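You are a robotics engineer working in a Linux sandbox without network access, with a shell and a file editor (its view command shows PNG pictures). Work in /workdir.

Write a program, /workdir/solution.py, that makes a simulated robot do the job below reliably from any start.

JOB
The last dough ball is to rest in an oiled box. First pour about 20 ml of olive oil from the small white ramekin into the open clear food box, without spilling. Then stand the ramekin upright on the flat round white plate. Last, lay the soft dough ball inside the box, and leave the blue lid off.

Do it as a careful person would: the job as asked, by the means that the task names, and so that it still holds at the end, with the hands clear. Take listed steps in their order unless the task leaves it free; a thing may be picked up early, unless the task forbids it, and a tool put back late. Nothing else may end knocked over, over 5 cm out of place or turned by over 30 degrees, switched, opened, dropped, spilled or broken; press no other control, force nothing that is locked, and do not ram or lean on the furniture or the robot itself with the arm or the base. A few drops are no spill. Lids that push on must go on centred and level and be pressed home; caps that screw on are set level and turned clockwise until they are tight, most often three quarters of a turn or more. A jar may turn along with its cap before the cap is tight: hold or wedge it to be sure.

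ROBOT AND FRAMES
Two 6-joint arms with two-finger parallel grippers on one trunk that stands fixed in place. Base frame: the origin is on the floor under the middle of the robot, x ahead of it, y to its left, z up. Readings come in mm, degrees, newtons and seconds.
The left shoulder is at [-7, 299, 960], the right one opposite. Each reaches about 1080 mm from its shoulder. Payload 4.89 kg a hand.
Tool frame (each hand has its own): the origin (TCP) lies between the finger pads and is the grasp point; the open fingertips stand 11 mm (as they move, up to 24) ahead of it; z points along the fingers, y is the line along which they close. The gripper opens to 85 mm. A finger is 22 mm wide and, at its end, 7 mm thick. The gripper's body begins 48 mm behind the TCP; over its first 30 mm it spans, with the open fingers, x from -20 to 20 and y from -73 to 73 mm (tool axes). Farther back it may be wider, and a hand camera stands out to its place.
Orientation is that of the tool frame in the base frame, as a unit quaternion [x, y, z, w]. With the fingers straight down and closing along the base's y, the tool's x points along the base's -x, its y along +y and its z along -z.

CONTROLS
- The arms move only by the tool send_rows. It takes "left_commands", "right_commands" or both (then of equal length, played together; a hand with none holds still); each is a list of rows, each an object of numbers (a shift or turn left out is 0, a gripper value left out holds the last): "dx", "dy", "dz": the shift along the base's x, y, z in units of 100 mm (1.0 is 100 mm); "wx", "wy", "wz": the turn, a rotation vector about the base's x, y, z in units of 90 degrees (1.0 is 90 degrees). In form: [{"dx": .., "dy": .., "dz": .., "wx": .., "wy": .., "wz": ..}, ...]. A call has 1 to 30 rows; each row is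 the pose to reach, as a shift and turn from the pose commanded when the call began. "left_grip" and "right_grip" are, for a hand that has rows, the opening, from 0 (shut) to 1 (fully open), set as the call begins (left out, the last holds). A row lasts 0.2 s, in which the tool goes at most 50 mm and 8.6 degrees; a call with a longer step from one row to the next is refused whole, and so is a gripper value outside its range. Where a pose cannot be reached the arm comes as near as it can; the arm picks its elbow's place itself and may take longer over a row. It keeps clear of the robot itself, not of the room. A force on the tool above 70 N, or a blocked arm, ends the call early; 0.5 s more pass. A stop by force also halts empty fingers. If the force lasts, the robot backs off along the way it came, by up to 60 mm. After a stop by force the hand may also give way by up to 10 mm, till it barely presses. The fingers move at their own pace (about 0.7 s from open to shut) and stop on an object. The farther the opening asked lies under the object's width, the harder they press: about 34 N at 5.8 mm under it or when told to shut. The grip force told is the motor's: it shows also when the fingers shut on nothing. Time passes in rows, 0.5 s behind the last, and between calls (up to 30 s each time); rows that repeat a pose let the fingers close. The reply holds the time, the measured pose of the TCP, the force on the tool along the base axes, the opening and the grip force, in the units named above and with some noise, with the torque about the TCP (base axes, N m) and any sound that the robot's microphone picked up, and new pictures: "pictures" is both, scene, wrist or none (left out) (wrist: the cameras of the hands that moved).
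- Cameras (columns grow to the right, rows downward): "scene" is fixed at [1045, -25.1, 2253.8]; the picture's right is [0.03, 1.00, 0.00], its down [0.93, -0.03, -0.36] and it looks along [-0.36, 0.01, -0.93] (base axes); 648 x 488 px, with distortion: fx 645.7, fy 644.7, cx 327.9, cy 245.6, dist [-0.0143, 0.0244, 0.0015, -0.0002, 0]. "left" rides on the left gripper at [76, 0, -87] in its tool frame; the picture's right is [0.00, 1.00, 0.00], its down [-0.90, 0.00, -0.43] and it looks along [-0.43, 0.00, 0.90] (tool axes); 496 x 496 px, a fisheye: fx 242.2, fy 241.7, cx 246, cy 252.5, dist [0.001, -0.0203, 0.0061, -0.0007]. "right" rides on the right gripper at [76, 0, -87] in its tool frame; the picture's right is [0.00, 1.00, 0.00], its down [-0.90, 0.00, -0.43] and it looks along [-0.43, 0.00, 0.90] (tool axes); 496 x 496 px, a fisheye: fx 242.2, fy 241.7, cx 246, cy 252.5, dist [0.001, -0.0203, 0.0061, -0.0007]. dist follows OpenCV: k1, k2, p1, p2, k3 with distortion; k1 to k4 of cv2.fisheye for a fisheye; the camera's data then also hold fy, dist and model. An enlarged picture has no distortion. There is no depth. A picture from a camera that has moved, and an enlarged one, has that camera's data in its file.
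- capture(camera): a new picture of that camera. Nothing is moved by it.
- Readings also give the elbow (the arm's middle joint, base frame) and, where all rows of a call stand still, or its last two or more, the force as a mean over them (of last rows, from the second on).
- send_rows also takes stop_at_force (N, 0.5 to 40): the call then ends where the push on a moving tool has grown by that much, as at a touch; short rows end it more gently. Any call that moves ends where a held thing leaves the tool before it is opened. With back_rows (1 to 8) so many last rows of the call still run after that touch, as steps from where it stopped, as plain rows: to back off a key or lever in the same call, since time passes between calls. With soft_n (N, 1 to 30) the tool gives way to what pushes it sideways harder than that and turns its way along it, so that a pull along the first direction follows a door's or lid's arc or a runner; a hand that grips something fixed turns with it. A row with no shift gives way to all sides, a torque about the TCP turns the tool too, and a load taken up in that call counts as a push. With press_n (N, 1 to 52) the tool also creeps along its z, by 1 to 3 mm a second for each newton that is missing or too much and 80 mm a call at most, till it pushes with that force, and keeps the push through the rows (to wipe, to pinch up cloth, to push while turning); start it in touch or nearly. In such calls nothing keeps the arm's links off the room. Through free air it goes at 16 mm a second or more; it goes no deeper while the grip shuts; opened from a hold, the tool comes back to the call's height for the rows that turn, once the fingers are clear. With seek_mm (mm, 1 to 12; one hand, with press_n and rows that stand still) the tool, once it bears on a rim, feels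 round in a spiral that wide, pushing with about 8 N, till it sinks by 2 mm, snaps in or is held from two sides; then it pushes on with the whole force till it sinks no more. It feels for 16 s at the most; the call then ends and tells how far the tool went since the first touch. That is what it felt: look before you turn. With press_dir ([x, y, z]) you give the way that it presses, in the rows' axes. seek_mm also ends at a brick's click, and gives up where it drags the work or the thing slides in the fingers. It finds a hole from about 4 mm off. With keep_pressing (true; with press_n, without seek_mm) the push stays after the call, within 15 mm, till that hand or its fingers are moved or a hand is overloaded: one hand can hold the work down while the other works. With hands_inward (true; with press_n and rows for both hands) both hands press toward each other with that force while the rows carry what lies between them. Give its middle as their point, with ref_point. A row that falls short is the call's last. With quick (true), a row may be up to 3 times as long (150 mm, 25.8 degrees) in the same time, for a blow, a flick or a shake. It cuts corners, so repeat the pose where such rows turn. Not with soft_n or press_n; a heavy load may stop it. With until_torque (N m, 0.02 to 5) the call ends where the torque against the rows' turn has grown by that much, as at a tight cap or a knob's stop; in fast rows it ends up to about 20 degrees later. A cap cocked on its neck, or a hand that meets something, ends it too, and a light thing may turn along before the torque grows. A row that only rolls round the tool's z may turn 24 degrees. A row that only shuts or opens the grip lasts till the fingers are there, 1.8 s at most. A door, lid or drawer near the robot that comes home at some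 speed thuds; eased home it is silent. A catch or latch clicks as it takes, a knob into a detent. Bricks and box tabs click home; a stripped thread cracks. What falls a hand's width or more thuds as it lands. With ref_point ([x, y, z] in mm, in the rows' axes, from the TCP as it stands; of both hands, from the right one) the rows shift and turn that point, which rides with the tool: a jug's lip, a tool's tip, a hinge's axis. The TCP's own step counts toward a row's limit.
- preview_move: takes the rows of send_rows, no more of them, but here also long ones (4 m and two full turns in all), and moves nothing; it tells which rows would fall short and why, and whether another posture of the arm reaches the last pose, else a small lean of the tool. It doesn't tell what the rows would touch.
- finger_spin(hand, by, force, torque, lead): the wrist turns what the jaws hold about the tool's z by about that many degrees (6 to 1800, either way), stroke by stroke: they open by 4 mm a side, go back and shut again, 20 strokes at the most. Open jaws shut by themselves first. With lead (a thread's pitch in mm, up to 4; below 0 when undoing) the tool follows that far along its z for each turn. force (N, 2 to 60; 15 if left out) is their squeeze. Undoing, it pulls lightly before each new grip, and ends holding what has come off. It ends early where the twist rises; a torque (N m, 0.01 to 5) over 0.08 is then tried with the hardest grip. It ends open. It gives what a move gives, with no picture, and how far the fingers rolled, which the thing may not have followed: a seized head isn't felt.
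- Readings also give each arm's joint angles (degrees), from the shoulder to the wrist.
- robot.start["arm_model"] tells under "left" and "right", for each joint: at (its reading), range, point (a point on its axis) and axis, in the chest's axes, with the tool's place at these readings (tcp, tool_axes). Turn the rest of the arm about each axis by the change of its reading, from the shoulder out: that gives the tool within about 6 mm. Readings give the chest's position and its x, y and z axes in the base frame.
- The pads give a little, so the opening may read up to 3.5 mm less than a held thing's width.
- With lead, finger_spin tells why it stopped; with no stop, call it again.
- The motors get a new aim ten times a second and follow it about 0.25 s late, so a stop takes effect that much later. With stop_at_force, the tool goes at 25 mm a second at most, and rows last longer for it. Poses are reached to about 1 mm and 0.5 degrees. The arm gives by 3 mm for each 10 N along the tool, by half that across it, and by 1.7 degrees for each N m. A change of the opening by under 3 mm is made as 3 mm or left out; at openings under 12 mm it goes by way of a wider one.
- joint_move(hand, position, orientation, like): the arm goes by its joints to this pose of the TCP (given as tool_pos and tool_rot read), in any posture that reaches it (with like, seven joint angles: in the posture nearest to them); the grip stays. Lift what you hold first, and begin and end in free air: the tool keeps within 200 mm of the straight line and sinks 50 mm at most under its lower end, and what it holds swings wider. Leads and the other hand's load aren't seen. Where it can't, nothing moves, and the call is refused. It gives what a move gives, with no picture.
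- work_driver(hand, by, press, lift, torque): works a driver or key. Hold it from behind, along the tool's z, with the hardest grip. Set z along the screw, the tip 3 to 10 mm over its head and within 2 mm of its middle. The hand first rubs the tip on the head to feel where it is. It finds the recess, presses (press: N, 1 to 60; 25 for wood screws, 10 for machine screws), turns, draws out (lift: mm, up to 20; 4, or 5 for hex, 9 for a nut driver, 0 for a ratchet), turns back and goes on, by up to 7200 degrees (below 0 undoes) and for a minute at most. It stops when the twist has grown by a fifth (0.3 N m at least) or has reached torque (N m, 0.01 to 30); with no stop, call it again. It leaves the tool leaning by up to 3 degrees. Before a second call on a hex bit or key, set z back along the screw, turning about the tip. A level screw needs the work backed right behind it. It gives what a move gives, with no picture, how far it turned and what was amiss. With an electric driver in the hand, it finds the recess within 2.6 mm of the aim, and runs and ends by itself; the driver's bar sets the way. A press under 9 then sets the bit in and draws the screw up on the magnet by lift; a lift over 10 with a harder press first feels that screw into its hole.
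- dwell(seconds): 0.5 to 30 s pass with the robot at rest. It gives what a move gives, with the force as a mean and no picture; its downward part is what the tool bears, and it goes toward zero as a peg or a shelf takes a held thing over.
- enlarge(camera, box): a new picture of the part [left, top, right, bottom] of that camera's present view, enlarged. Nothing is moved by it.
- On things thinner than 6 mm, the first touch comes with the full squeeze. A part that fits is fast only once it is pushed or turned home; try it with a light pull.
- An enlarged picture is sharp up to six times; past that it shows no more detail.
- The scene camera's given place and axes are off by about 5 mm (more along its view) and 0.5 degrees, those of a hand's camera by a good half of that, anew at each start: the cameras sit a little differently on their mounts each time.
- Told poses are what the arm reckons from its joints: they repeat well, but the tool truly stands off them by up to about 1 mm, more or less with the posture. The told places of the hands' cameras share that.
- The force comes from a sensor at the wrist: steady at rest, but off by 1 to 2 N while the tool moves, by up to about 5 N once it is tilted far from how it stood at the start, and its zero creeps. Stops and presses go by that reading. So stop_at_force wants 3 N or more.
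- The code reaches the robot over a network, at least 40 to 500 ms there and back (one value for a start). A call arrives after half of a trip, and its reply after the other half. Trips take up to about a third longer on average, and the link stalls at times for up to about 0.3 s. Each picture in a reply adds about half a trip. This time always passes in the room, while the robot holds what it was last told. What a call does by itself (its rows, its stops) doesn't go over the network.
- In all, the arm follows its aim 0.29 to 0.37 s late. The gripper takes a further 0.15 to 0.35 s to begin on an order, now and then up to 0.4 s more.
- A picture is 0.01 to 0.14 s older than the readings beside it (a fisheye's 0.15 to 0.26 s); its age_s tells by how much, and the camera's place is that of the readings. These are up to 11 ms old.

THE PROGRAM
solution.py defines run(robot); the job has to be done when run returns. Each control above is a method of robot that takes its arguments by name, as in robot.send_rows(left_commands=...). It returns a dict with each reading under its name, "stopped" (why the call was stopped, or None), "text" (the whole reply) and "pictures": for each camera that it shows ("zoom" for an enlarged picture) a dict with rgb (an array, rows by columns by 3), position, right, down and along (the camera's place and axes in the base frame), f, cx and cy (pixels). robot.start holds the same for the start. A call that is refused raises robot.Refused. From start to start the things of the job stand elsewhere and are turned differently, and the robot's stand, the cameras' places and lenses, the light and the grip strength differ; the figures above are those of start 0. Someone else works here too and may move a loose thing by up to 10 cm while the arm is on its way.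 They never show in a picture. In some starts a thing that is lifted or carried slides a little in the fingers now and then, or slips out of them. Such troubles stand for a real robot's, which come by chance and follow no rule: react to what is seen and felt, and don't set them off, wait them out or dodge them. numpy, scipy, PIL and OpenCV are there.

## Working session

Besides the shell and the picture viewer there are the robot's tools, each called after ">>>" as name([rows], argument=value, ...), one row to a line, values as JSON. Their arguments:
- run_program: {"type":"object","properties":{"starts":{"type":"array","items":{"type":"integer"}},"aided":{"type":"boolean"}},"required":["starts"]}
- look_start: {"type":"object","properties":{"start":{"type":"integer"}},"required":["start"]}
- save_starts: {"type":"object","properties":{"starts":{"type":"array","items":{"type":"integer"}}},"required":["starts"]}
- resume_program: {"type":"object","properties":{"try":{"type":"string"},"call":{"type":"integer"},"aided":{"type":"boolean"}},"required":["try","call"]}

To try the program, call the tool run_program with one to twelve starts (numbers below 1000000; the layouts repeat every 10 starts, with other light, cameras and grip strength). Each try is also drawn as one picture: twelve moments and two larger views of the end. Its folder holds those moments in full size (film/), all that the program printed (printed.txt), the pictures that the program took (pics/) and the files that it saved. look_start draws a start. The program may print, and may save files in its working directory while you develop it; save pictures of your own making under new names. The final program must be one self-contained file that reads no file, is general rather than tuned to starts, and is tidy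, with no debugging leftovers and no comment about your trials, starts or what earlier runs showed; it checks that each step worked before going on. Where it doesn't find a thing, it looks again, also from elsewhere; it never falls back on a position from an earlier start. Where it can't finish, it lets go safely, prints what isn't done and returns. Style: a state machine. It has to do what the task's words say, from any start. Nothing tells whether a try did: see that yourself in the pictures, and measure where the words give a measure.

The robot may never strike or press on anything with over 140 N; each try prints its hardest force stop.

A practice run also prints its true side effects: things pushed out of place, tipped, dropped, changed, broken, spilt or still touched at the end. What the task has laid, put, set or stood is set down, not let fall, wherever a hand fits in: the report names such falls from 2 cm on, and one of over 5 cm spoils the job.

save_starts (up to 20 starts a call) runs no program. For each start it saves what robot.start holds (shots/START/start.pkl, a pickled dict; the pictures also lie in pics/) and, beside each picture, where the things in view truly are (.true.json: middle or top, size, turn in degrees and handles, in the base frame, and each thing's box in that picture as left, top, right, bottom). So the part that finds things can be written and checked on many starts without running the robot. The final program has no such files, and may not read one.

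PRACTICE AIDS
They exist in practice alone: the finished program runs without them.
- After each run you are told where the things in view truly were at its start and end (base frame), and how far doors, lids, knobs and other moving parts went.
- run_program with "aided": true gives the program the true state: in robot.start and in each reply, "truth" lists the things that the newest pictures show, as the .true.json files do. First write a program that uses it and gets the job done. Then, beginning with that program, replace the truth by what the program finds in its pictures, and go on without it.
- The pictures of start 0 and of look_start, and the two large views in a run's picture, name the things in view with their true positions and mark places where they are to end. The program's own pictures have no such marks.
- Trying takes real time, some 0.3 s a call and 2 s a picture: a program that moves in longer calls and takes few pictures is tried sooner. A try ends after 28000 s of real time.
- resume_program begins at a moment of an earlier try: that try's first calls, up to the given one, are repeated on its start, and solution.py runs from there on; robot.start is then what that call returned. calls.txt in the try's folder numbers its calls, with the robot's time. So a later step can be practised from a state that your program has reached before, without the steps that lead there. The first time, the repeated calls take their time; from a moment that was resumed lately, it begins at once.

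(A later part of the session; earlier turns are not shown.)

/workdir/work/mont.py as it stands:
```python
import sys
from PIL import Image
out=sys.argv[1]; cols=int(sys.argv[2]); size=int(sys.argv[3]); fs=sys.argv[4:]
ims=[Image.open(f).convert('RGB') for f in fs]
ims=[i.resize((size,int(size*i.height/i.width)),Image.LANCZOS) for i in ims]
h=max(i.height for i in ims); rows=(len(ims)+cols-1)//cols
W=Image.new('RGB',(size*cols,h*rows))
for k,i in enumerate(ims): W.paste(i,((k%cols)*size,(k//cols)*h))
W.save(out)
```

View /workdir/work/m0.png

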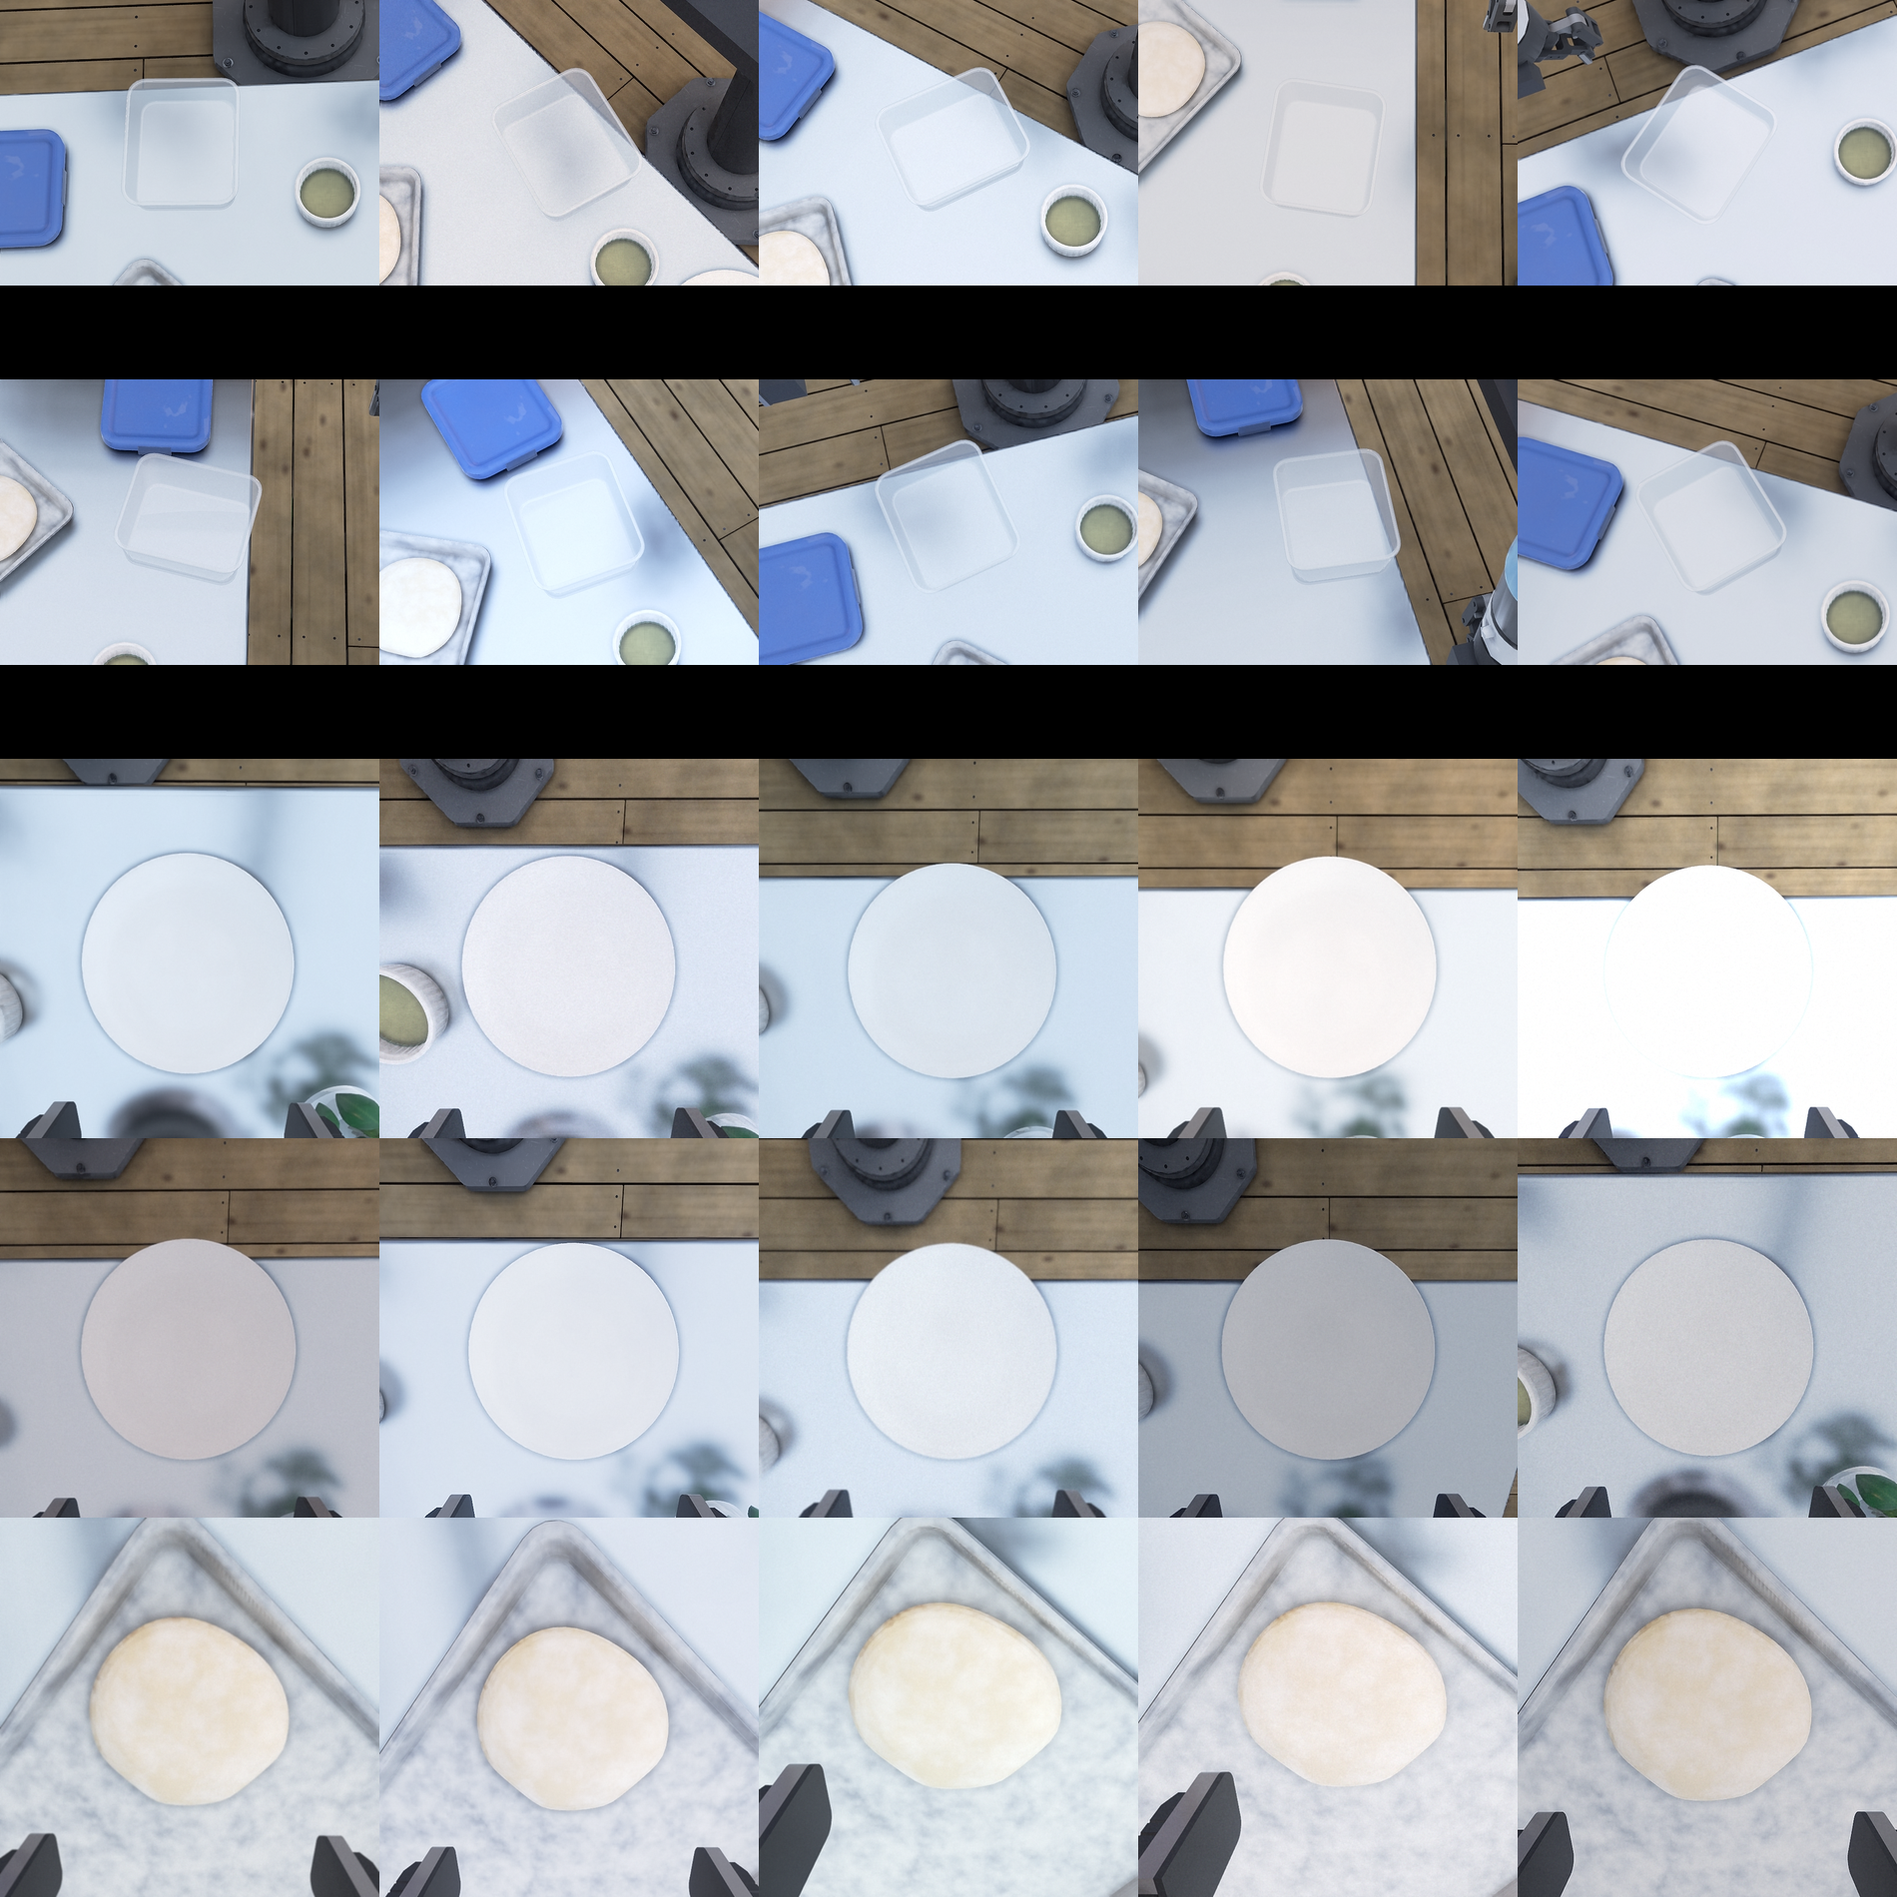

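```bash
cd /workdir; ls runs/007_start0/*.pkl | xargs -n1 basename | tr '\n' ' '; cat runs/007_start0/printed.txt | cut -c1-260; python3 work/mont.py work/m0.png 4 480 $(for n in grip lift t20 t30 t38 t44 t50c b50 t56 t62 b68 e0; do ls runs/007_start0/lz$n.png; done)
```

```text
box.pkl e0.pkl e1.pkl e2.pkl e3.pkl e4.pkl e5.pkl lzb50.pkl lzb56.pkl lzb62.pkl lzb68.pkl lze0.pkl lzgrip.pkl lzlift.pkl lzt0.pkl lzt10.pkl lzt20.pkl lzt30.pkl lzt38.pkl lzt44.pkl lzt50.pkl lzt50b.pkl lzt50c.pkl lzt56.pkl lzt56b.pkl lzt56c.pkl lzt62.pkl lzt62b.pkl lzt62c.pkl lzt68.pkl lzt68b.pkl lzt68c.pkl lzt85.pkl v0.pkl down t 7.9 [714.8, -9.0, 941.7] F [-0.1, -0.5, 0.4] M [0.08, -0.02, 0.0] w 24.0 g 0.0
    mean [-0.05, -0.27, 0.33]
shut t 10.1 [714.5, -8.2, 943.8] F [-0.9, 0.0, 4.3] M [0.26, 0.41, 0.03] w 7.2 g 34.3
    mean [-0.75, 0.12, 2.95]
grip {'name': 'oil ramekin', 'centre': [679.0, 11.0, 924.0], 'size': [90.0, 88.0, 46.0], 'yaw': 71.0, 'tilt': 2, 'foot_top_z': [900.0, 949.0]} [714.5  -8.2 943.8] 7.2
lift t 13.6 [715.9, -9.6, 970.3] F [-0.1, -0.2, -3.0] M [-0.01, -0.1, -0.02] w 6.7 g 33.4
    mean [-0.21, -0.21, -2.86]
lift {'name': 'oil ramekin', 'centre': [681.0, 10.0, 949.0], 'size': [90.0, 88.0, 46.0], 'yaw': 71.0, 'tilt': 4, 'foot_top_z': [923.0, 976.0]} [715.9  -9.6 970.3] 6.7
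t0 {'name': 'oil ramekin', 'centre': [650.0, -169.0, 994.0], 'size': [90.0, 88.0, 46.0], 'yaw': 71.0, 'tilt': 4, 'foot_top_z': [967.0, 1020.0]} [ 684.6 -188.2 1016.4] 6.7
t10 {'name': 'oil ramekin', 'centre': [648.0, -209.0, 1002.0], 'size': [90.0, 88.0, 46.0], 'yaw': 71.0, 'tilt': 14, 'foot_top_z': [967.0, 1037.0]} [ 679.9 -226.7 1031. ] 6.7
t20 {'name': 'oil ramekin', 'centre': [650.0, -209.0, 1010.0], 'size': [90.0, 88.0, 46.0], 'yaw': 71.0, 'tilt': 24, 'foot_top_z': [968.0, 1052.0]} [ 676.7 -223.3 1045.1] 6.7
t30 {'name': 'oil ramekin', 'centre': [651.0, -211.0, 1019.0], 'size': [90.0, 88.0, 46.0], 'yaw': 70.0, 'tilt': 34, 'foot_top_z': [971.0, 1067.0]} [ 671.8 -221.6 1058.5] 6.7
t38 {'name': 'oil ramekin', 'centre': [652.0, -210.0, 1027.0], 'size': [90.0, 88.0, 46.0], 'yaw': 68.0, 'tilt': 42, 'foot_top_z': [975.0, 1078.0]} [ 667.  -218.9 1068.7] 6.7
t44 {'name': 'oil ramekin', 'centre': [650.0, -210.0, 1032.0], 'size': [90.0, 88.0, 46.0], 'yaw': 68.0, 'tilt': 48, 'foot_top_z': [978.0, 1086.0]} [ 662.  -215.3 1076.1] 6.7
t50 {'name': 'oil ramekin', 'centre': [649.0, -209.0, 1037.0], 'size': [90.0, 88.0, 46.0], 'yaw': 67.0, 'tilt': 53, 'foot_top_z': [982.0, 1093.0]} [ 656.9 -213.3 1082.2] 6.7
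t50b {'name': 'oil ramekin', 'centre': [649.0, -209.0, 1037.0], 'size': [90.0, 88.0, 46.0], 'yaw': 67.0, 'tilt': 53, 'foot_top_z': [982.0, 1093.0]} [ 656.9 -213.3 1082.2] 6.7
t50c {'name': 'oil ramekin', 'centre': [649.0, -209.0, 1037.0], 'size': [90.0, 88.0, 46.0], 'yaw': 67.0, 'tilt': 53, 'foot_top_z': [982.0, 1093.0]} [ 656.9 -213.3 1082.2] 6.7
b50 {'name': 'oil ramekin', 'centre': [651.0, -210.0, 1024.0], 'size': [90.0, 88.0, 46.0], 'yaw': 69.0, 'tilt': 39, 'foot_top_z': [973.0, 1074.0]} [ 668.8 -219.7 1065.3] 6.7
t56 {'name': 'oil ramekin', 'centre': [648.0, -209.0, 1042.0], 'size': [90.0, 88.0, 46.0], 'yaw': 66.0, 'tilt': 59, 'foot_top_z': [986.0, 1099.0]} [ 651.4 -209.8 1087.5] 6.7
t56b {'name': 'oil ramekin', 'centre': [648.0, -209.0, 1042.0], 'size': [90.0, 88.0, 46.0], 'yaw': 66.0, 'tilt': 59, 'foot_top_z': [986.0, 1099.0]} [ 651.4 -209.8 1087.5] 6.7
t56c {'name': 'oil ramekin', 'centre': [648.0, -209.0, 1042.0], 'size': [90.0, 88.0, 46.0], 'yaw': 66.0, 'tilt': 59, 'foot_top_z': [986.0, 1099.0]} [ 651.4 -209.8 1087.5] 6.7
b56 {'name': 'oil ramekin', 'centre': [651.0, -211.0, 1024.0], 'size': [90.0, 88.0, 46.0], 'yaw': 69.0, 'tilt': 39, 'foot_top_z': [973.0, 1074.0]} [ 668.7 -219.7 1065.3] 6.7
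t62 {'name': 'oil ramekin', 'centre': [645.0, -206.0, 1047.0], 'size': [90.0, 88.0, 46.0], 'yaw': 65.0, 'tilt': 65, 'foot_top_z': [991.0, 1104.0]} [ 644.3 -205.5 1092.9] 6.7
t62b {'name': 'oil ramekin', 'centre': [645.0, -206.0, 1047.0], 'size': [90.0, 88.0, 46.0], 'yaw': 65.0, 'tilt': 65, 'foot_top_z': [991.0, 1104.0]} [ 644.3 -205.5 1092.9] 6.7
t62c {'name': 'oil ramekin', 'centre': [645.0, -206.0, 1047.0], 'size': [90.0, 88.0, 46.0], 'yaw': 65.0, 'tilt': 65, 'foot_top_z': [991.0, 1104.0]} [ 644.3 -205.5 1092.9] 6.7
b62 {'name': 'oil ramekin', 'centre': [652.0, -211.0, 1024.0], 'size': [90.0, 88.0, 46.0], 'yaw': 69.0, 'tilt': 39, 'foot_top_z': [973.0, 1074.0]} [ 669.2 -219.6 1065. ] 6.7
t68 {'name': 'oil ramekin', 'centre': [644.0, -206.0, 1051.0], 'size': [90.0, 88.0, 46.0], 'yaw': 61.0, 'tilt': 72, 'foot_top_z': [999.0, 1103.0]} [ 638.2 -201.7 1096.3] 6.0
t68b {'name': 'oil ramekin', 'centre': [644.0, -206.0, 1051.0], 'size': [90.0, 88.0, 46.0], 'yaw': 61.0, 'tilt': 72, 'foot_top_z': [999.0, 1103.0]} [ 638.2 -201.7 1096.3] 6.0
t68c {'name': 'oil ramekin', 'centre': [644.0, -206.0, 1051.0], 'size': [90.0, 88.0, 46.0], 'yaw': 61.0, 'tilt': 72, 'foot_top_z': [999.0, 1103.0]} [ 638.2 -201.7 1096.3] 6.0
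b68 {'name': 'oil ramekin', 'centre': [651.0, -211.0, 1023.0], 'size': [90.0, 88.0, 46.0], 'yaw': 63.0, 'tilt': 39, 'foot_top_z': [976.0, 1071.0]} [ 668.5 -219.2 1065.8] 6.0
t85 {'name': 'oil ramekin', 'centre': [633.0, -201.0, 1062.0], 'size': [90.0, 88.0, 46.0], 'yaw': 59.0, 'tilt': 88, 'foot_top_z': [1014.0, 1110.0]} [ 616.3 -190.1 1103.4] 6.0
e0 {'name': 'oil ramekin', 'centre': [644.0, -207.0, 993.0], 'size': [90.0, 88.0, 46.0], 'yaw': 64.0, 'tilt': 8, 'foot_top_z': [963.0, 1024.0]} [ 677.1 -224.  1020.4] 6.0
STOP stopped in row 7 (left hand): the force on the tool changed by as much as was asked; the commanded pose now lies on the row's line, as far along as the tool got
set t 169.2 [715.2, -9.1, 948.7] F [-0.3, 0.7, -1.7] M [-0.14, -0.11, 0.01] w 6.0 g 32.6
    mean None
end {'name': 'oil ramekin', 'centre': [680.0, 9.0, 923.0], 'size': [90.0, 88.0, 46.0], 'yaw': 64.0, 'tilt': 0, 'foot_top_z': [900.0, 946.0]} [ 715.2   -9.2 1021.8] 24.0
```

View /workdir/work/m0.png

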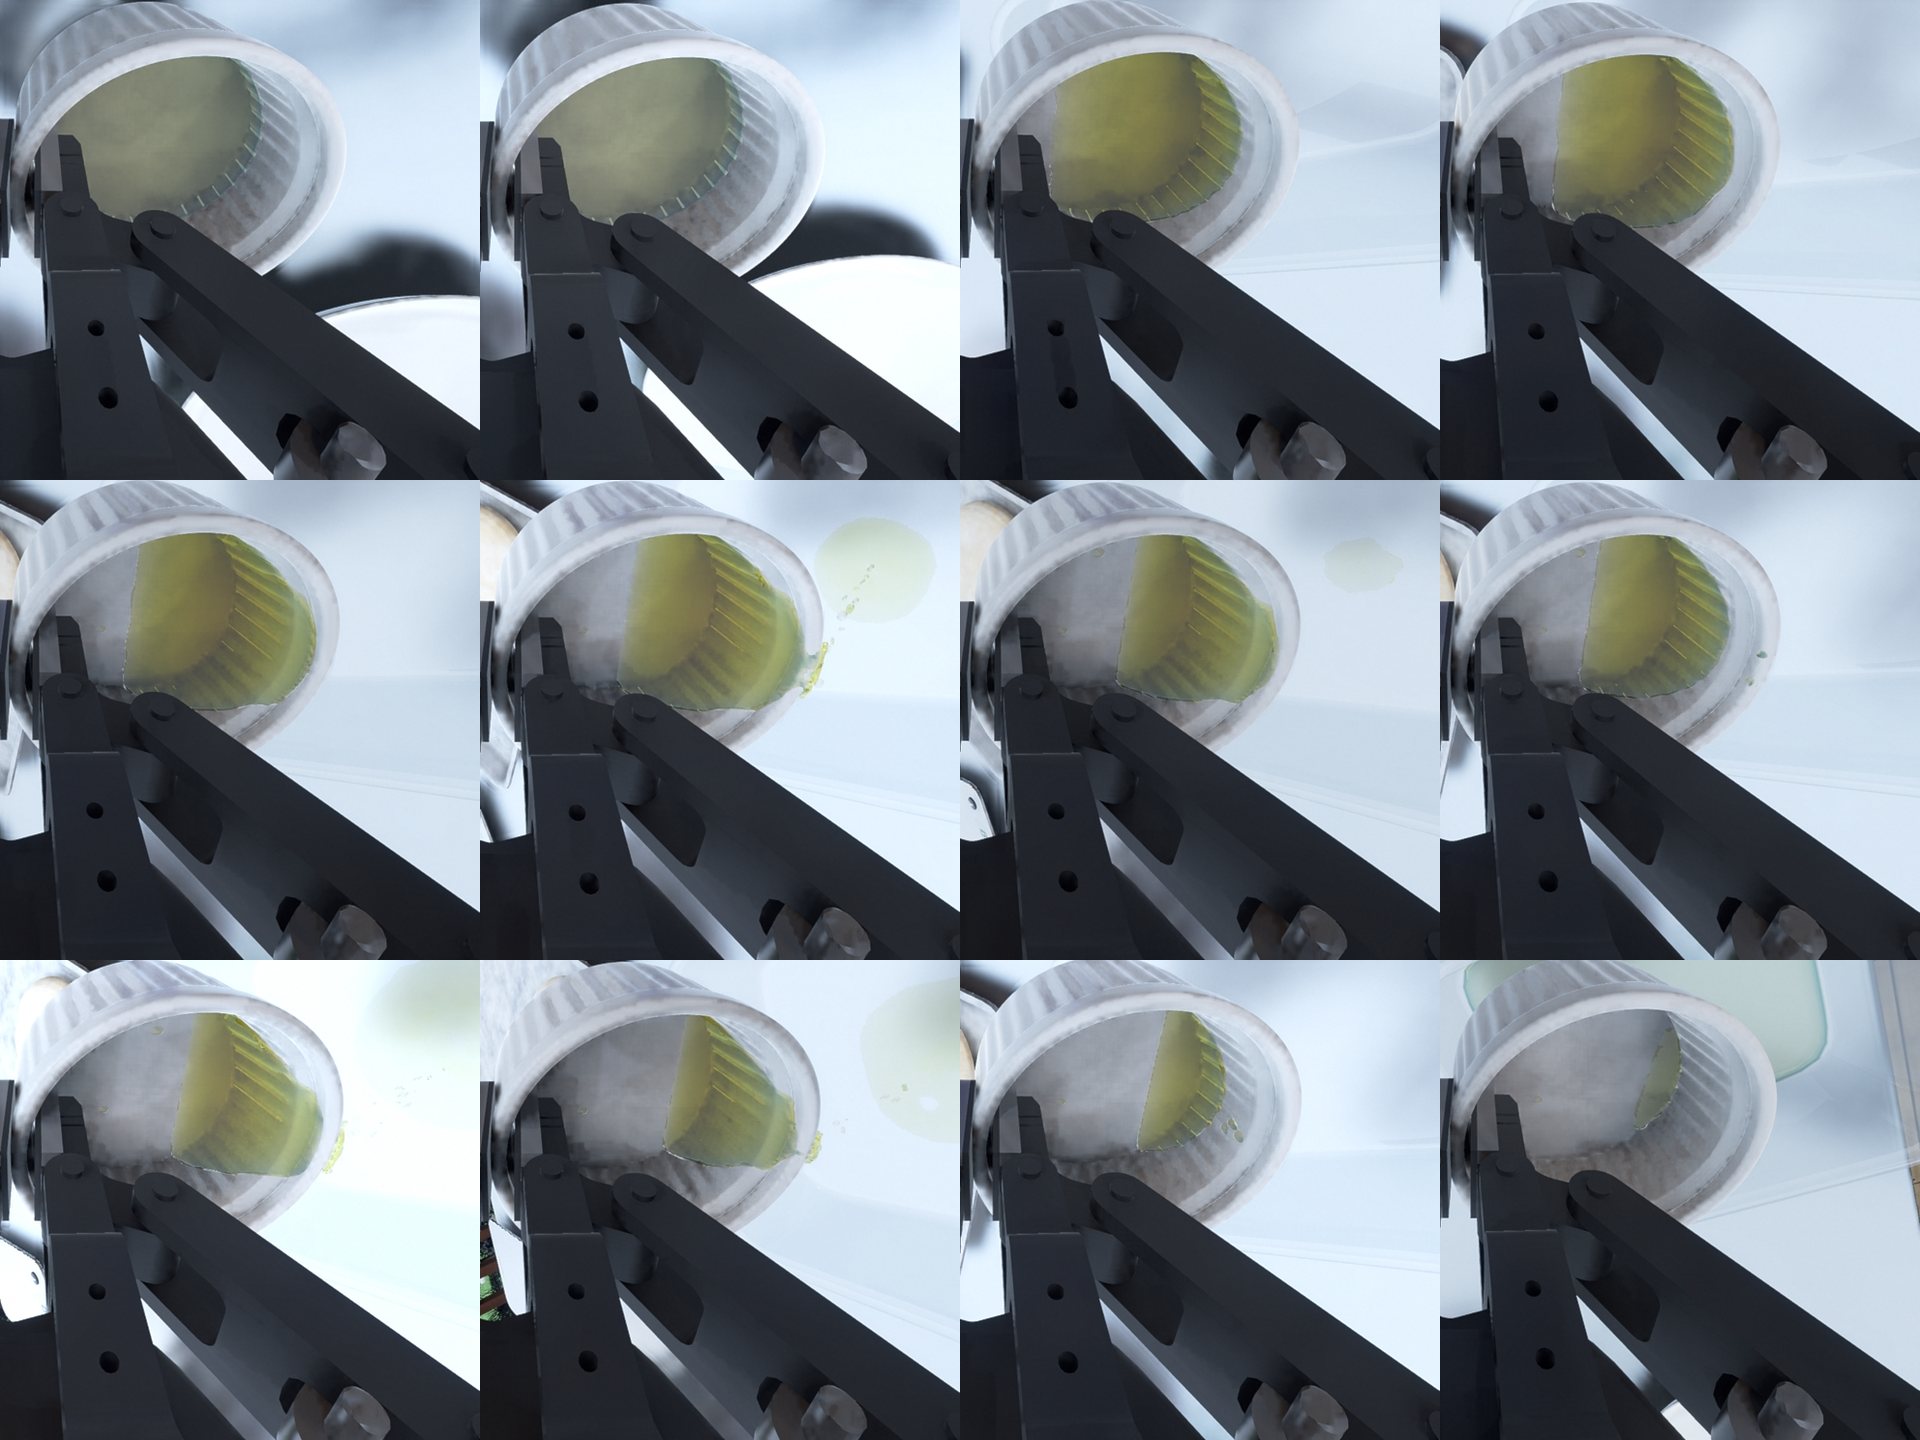

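```bash
cd /workdir; cat runs/007_start10/printed.txt | grep -v mean | cut -c1-200 | awk '{print $1,$6,$7,$8,$14,$16}' | tr '\n' ';'; sed -n '/^def run/,$p' runs/007_start0/solution.py; python3 work/mont.py work/m0.png 4 400 $(for n in lift t30 t44 b50 t56 b56 b62 e0; do ls runs/007_start10/lz$n.png; done)
```

```text
down 938.3] F [0.2, 0.02] 24.0;shut 940.4] F [0.1, 0.03] 6.8;grip [680.0, 12.0, 924.0], 70.0, 2,;lift 965.1] F [0.3, -0.02] 6.8;lift [681.0, 11.0, 947.0], 70.0, 4,;t0 [650.0, -172.0, 994.0], 70.0, 4,;t10 [649.0, -208.0, 1001.0], 70.0, 14,;t20 [652.0, -210.0, 1010.0], 69.0, 24,;t30 [651.0, -211.0, 1019.0], 69.0, 34,;t38 [652.0, -210.0, 1027.0], 68.0, 42,;t44 [651.0, -211.0, 1031.0], 64.0, 48,;t50 [650.0, -210.0, 1037.0], 63.0, 54,;t50b [650.0, -210.0, 1037.0], 63.0, 54,;t50c [650.0, -210.0, 1037.0], 63.0, 54,;b50 [651.0, -211.0, 1029.0], 64.0, 45,;t56 [649.0, -209.0, 1042.0], 61.0, 60,;t56b [649.0, -209.0, 1042.0], 61.0, 60,;t56c [649.0, -209.0, 1042.0], 61.0, 60,;b56 [651.0, -210.0, 1028.0], 61.0, 44,;t62 [646.0, -208.0, 1047.0], 60.0, 66,;t62b [646.0, -208.0, 1047.0], 60.0, 66,;t62c [646.0, -208.0, 1047.0], 60.0, 66,;b62 [652.0, -210.0, 1027.0], 61.0, 44,;t68 [645.0, -206.0, 1052.0], 60.0, 72,;t68b [645.0, -206.0, 1052.0], 60.0, 72,;t68c [645.0, -206.0, 1052.0], 60.0, 72,;b68 [651.0, -209.0, 1028.0], 61.0, 45,;t85 [634.0, -200.0, 1063.0], 60.0, 89,;e0 [641.0, -204.0, 1009.0], 60.0, 41,;STOP (left hand): the by much;set 956.4] F [0.1, -0.02] 6.5;end [684.0, 16.0, 927.0], 54.0, 0,;def run(robot):
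    b = Bot(robot)
    k = startno(robot)
    T = robot.start['truth']
    ram = np.array(thing(T, 'oil ramekin')['centre']); bx = np.array(thing(T, 'food box')['centre'])
    def sh(t): b.show('left', t); print('    mean', b.last.get('left_mean force'))
    def tr(tag): print(tag, thing(robot.capture(camera='left')['truth'], 'oil ramekin'), b.pose('left')[0], b.last['left_gripper_width'])
    az = -30
    u = Rz(az).apply([1, 0, 0])
    R0 = Rz(az + 90) * DOWN
    rim = np.r_[ram[:2], 946]
    dz = {0: -4, 10: -8}[k]
    g = rim + 41.5 * u + [0, 0, dz]
    cen = R0.inv().apply(rim - [0, 0, 12] - g)
    def lz(n):
        p, R = b.pose('left'); zoom_on(b, 'left', p + R.apply(cen), 54, 'lz' + n); tr(n)
    look(b, 'left', rim - [0,0,16], 190, R0); zoom_on(b, 'left', rim - [0,0,16], 56, 'v0')
    b.move('left', g + [0, 0, 80], R0, grip=24)
    b.move('left', g, R0, step=15, hold=2); sh('down')
    b.move('left', g, R0, grip=0, hold=6); sh('shut')
    lz('grip')
    b.move('left', g + [0, 0, 30], R0, step=5, hold=2); sh('lift')
    lz('lift')
    lipoff = R0.inv().apply(rim - 43 * u - g)
    lip = np.r_[bx[:2], 1020]
    b.move('left', g + [0, 0, 80], R0, step=10)
    def at(th, **kw):
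        R = Rot.from_rotvec(-th * np.cross([0, 0, 1], u), degrees=True) * R0
        return b.move('left', lip - R.apply(lipoff), R, hold=4, **kw)
    at(0, step=15)
    lz('t0')
    for th in (10, 20, 30, 38, 44):
        at(th, turn=2); lz('t%d' % th)
    for th in (50, 56, 62, 68):
        at(th, turn=1); lz('t%d' % th); robot.dwell(seconds=3); lz('t%db' % th); robot.dwell(seconds=6); lz('t%dc' % th)
        at(35, turn=2); lz('b%d' % th)
        at(th, turn=2)
    at(85, turn=2); robot.dwell(seconds=5); lz('t85')
    at(0, turn=3); lz('e0')
    b.move('left', g + [0, 0, 80], R0, step=20)
    b.move('left', g + [0, 0, 15], R0, step=20)
    b.move('left', g + [0, 0, -5], R0, step=2, stop_at_force=5); sh('set')
    b.move('left', b.pose('left')[0], R0, grip=24, hold=5)
    b.move('left', g + [0, 0, 80], R0, step=20); tr('end')
    c = np.r_[thing(b.last['truth'], 'oil ramekin')['centre'][:2], 930]
    for i, (yaw, tilt) in enumerate([(0, 25.5), (0, 0), (0, -15), (70, 0), (-70, 0), (-140, 0)]):
        look(b, 'left', c, 190, Rz(yaw) * Ry(tilt) * DOWN)
        z = zoom_on(b, 'left', c, 56, 'e%d' % i)
    c = np.r_[bx[:2], 930]
    look(b, 'left', c, 250, DOWN)
    z = zoom_on(b, 'left', c, 130, 'box')
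```

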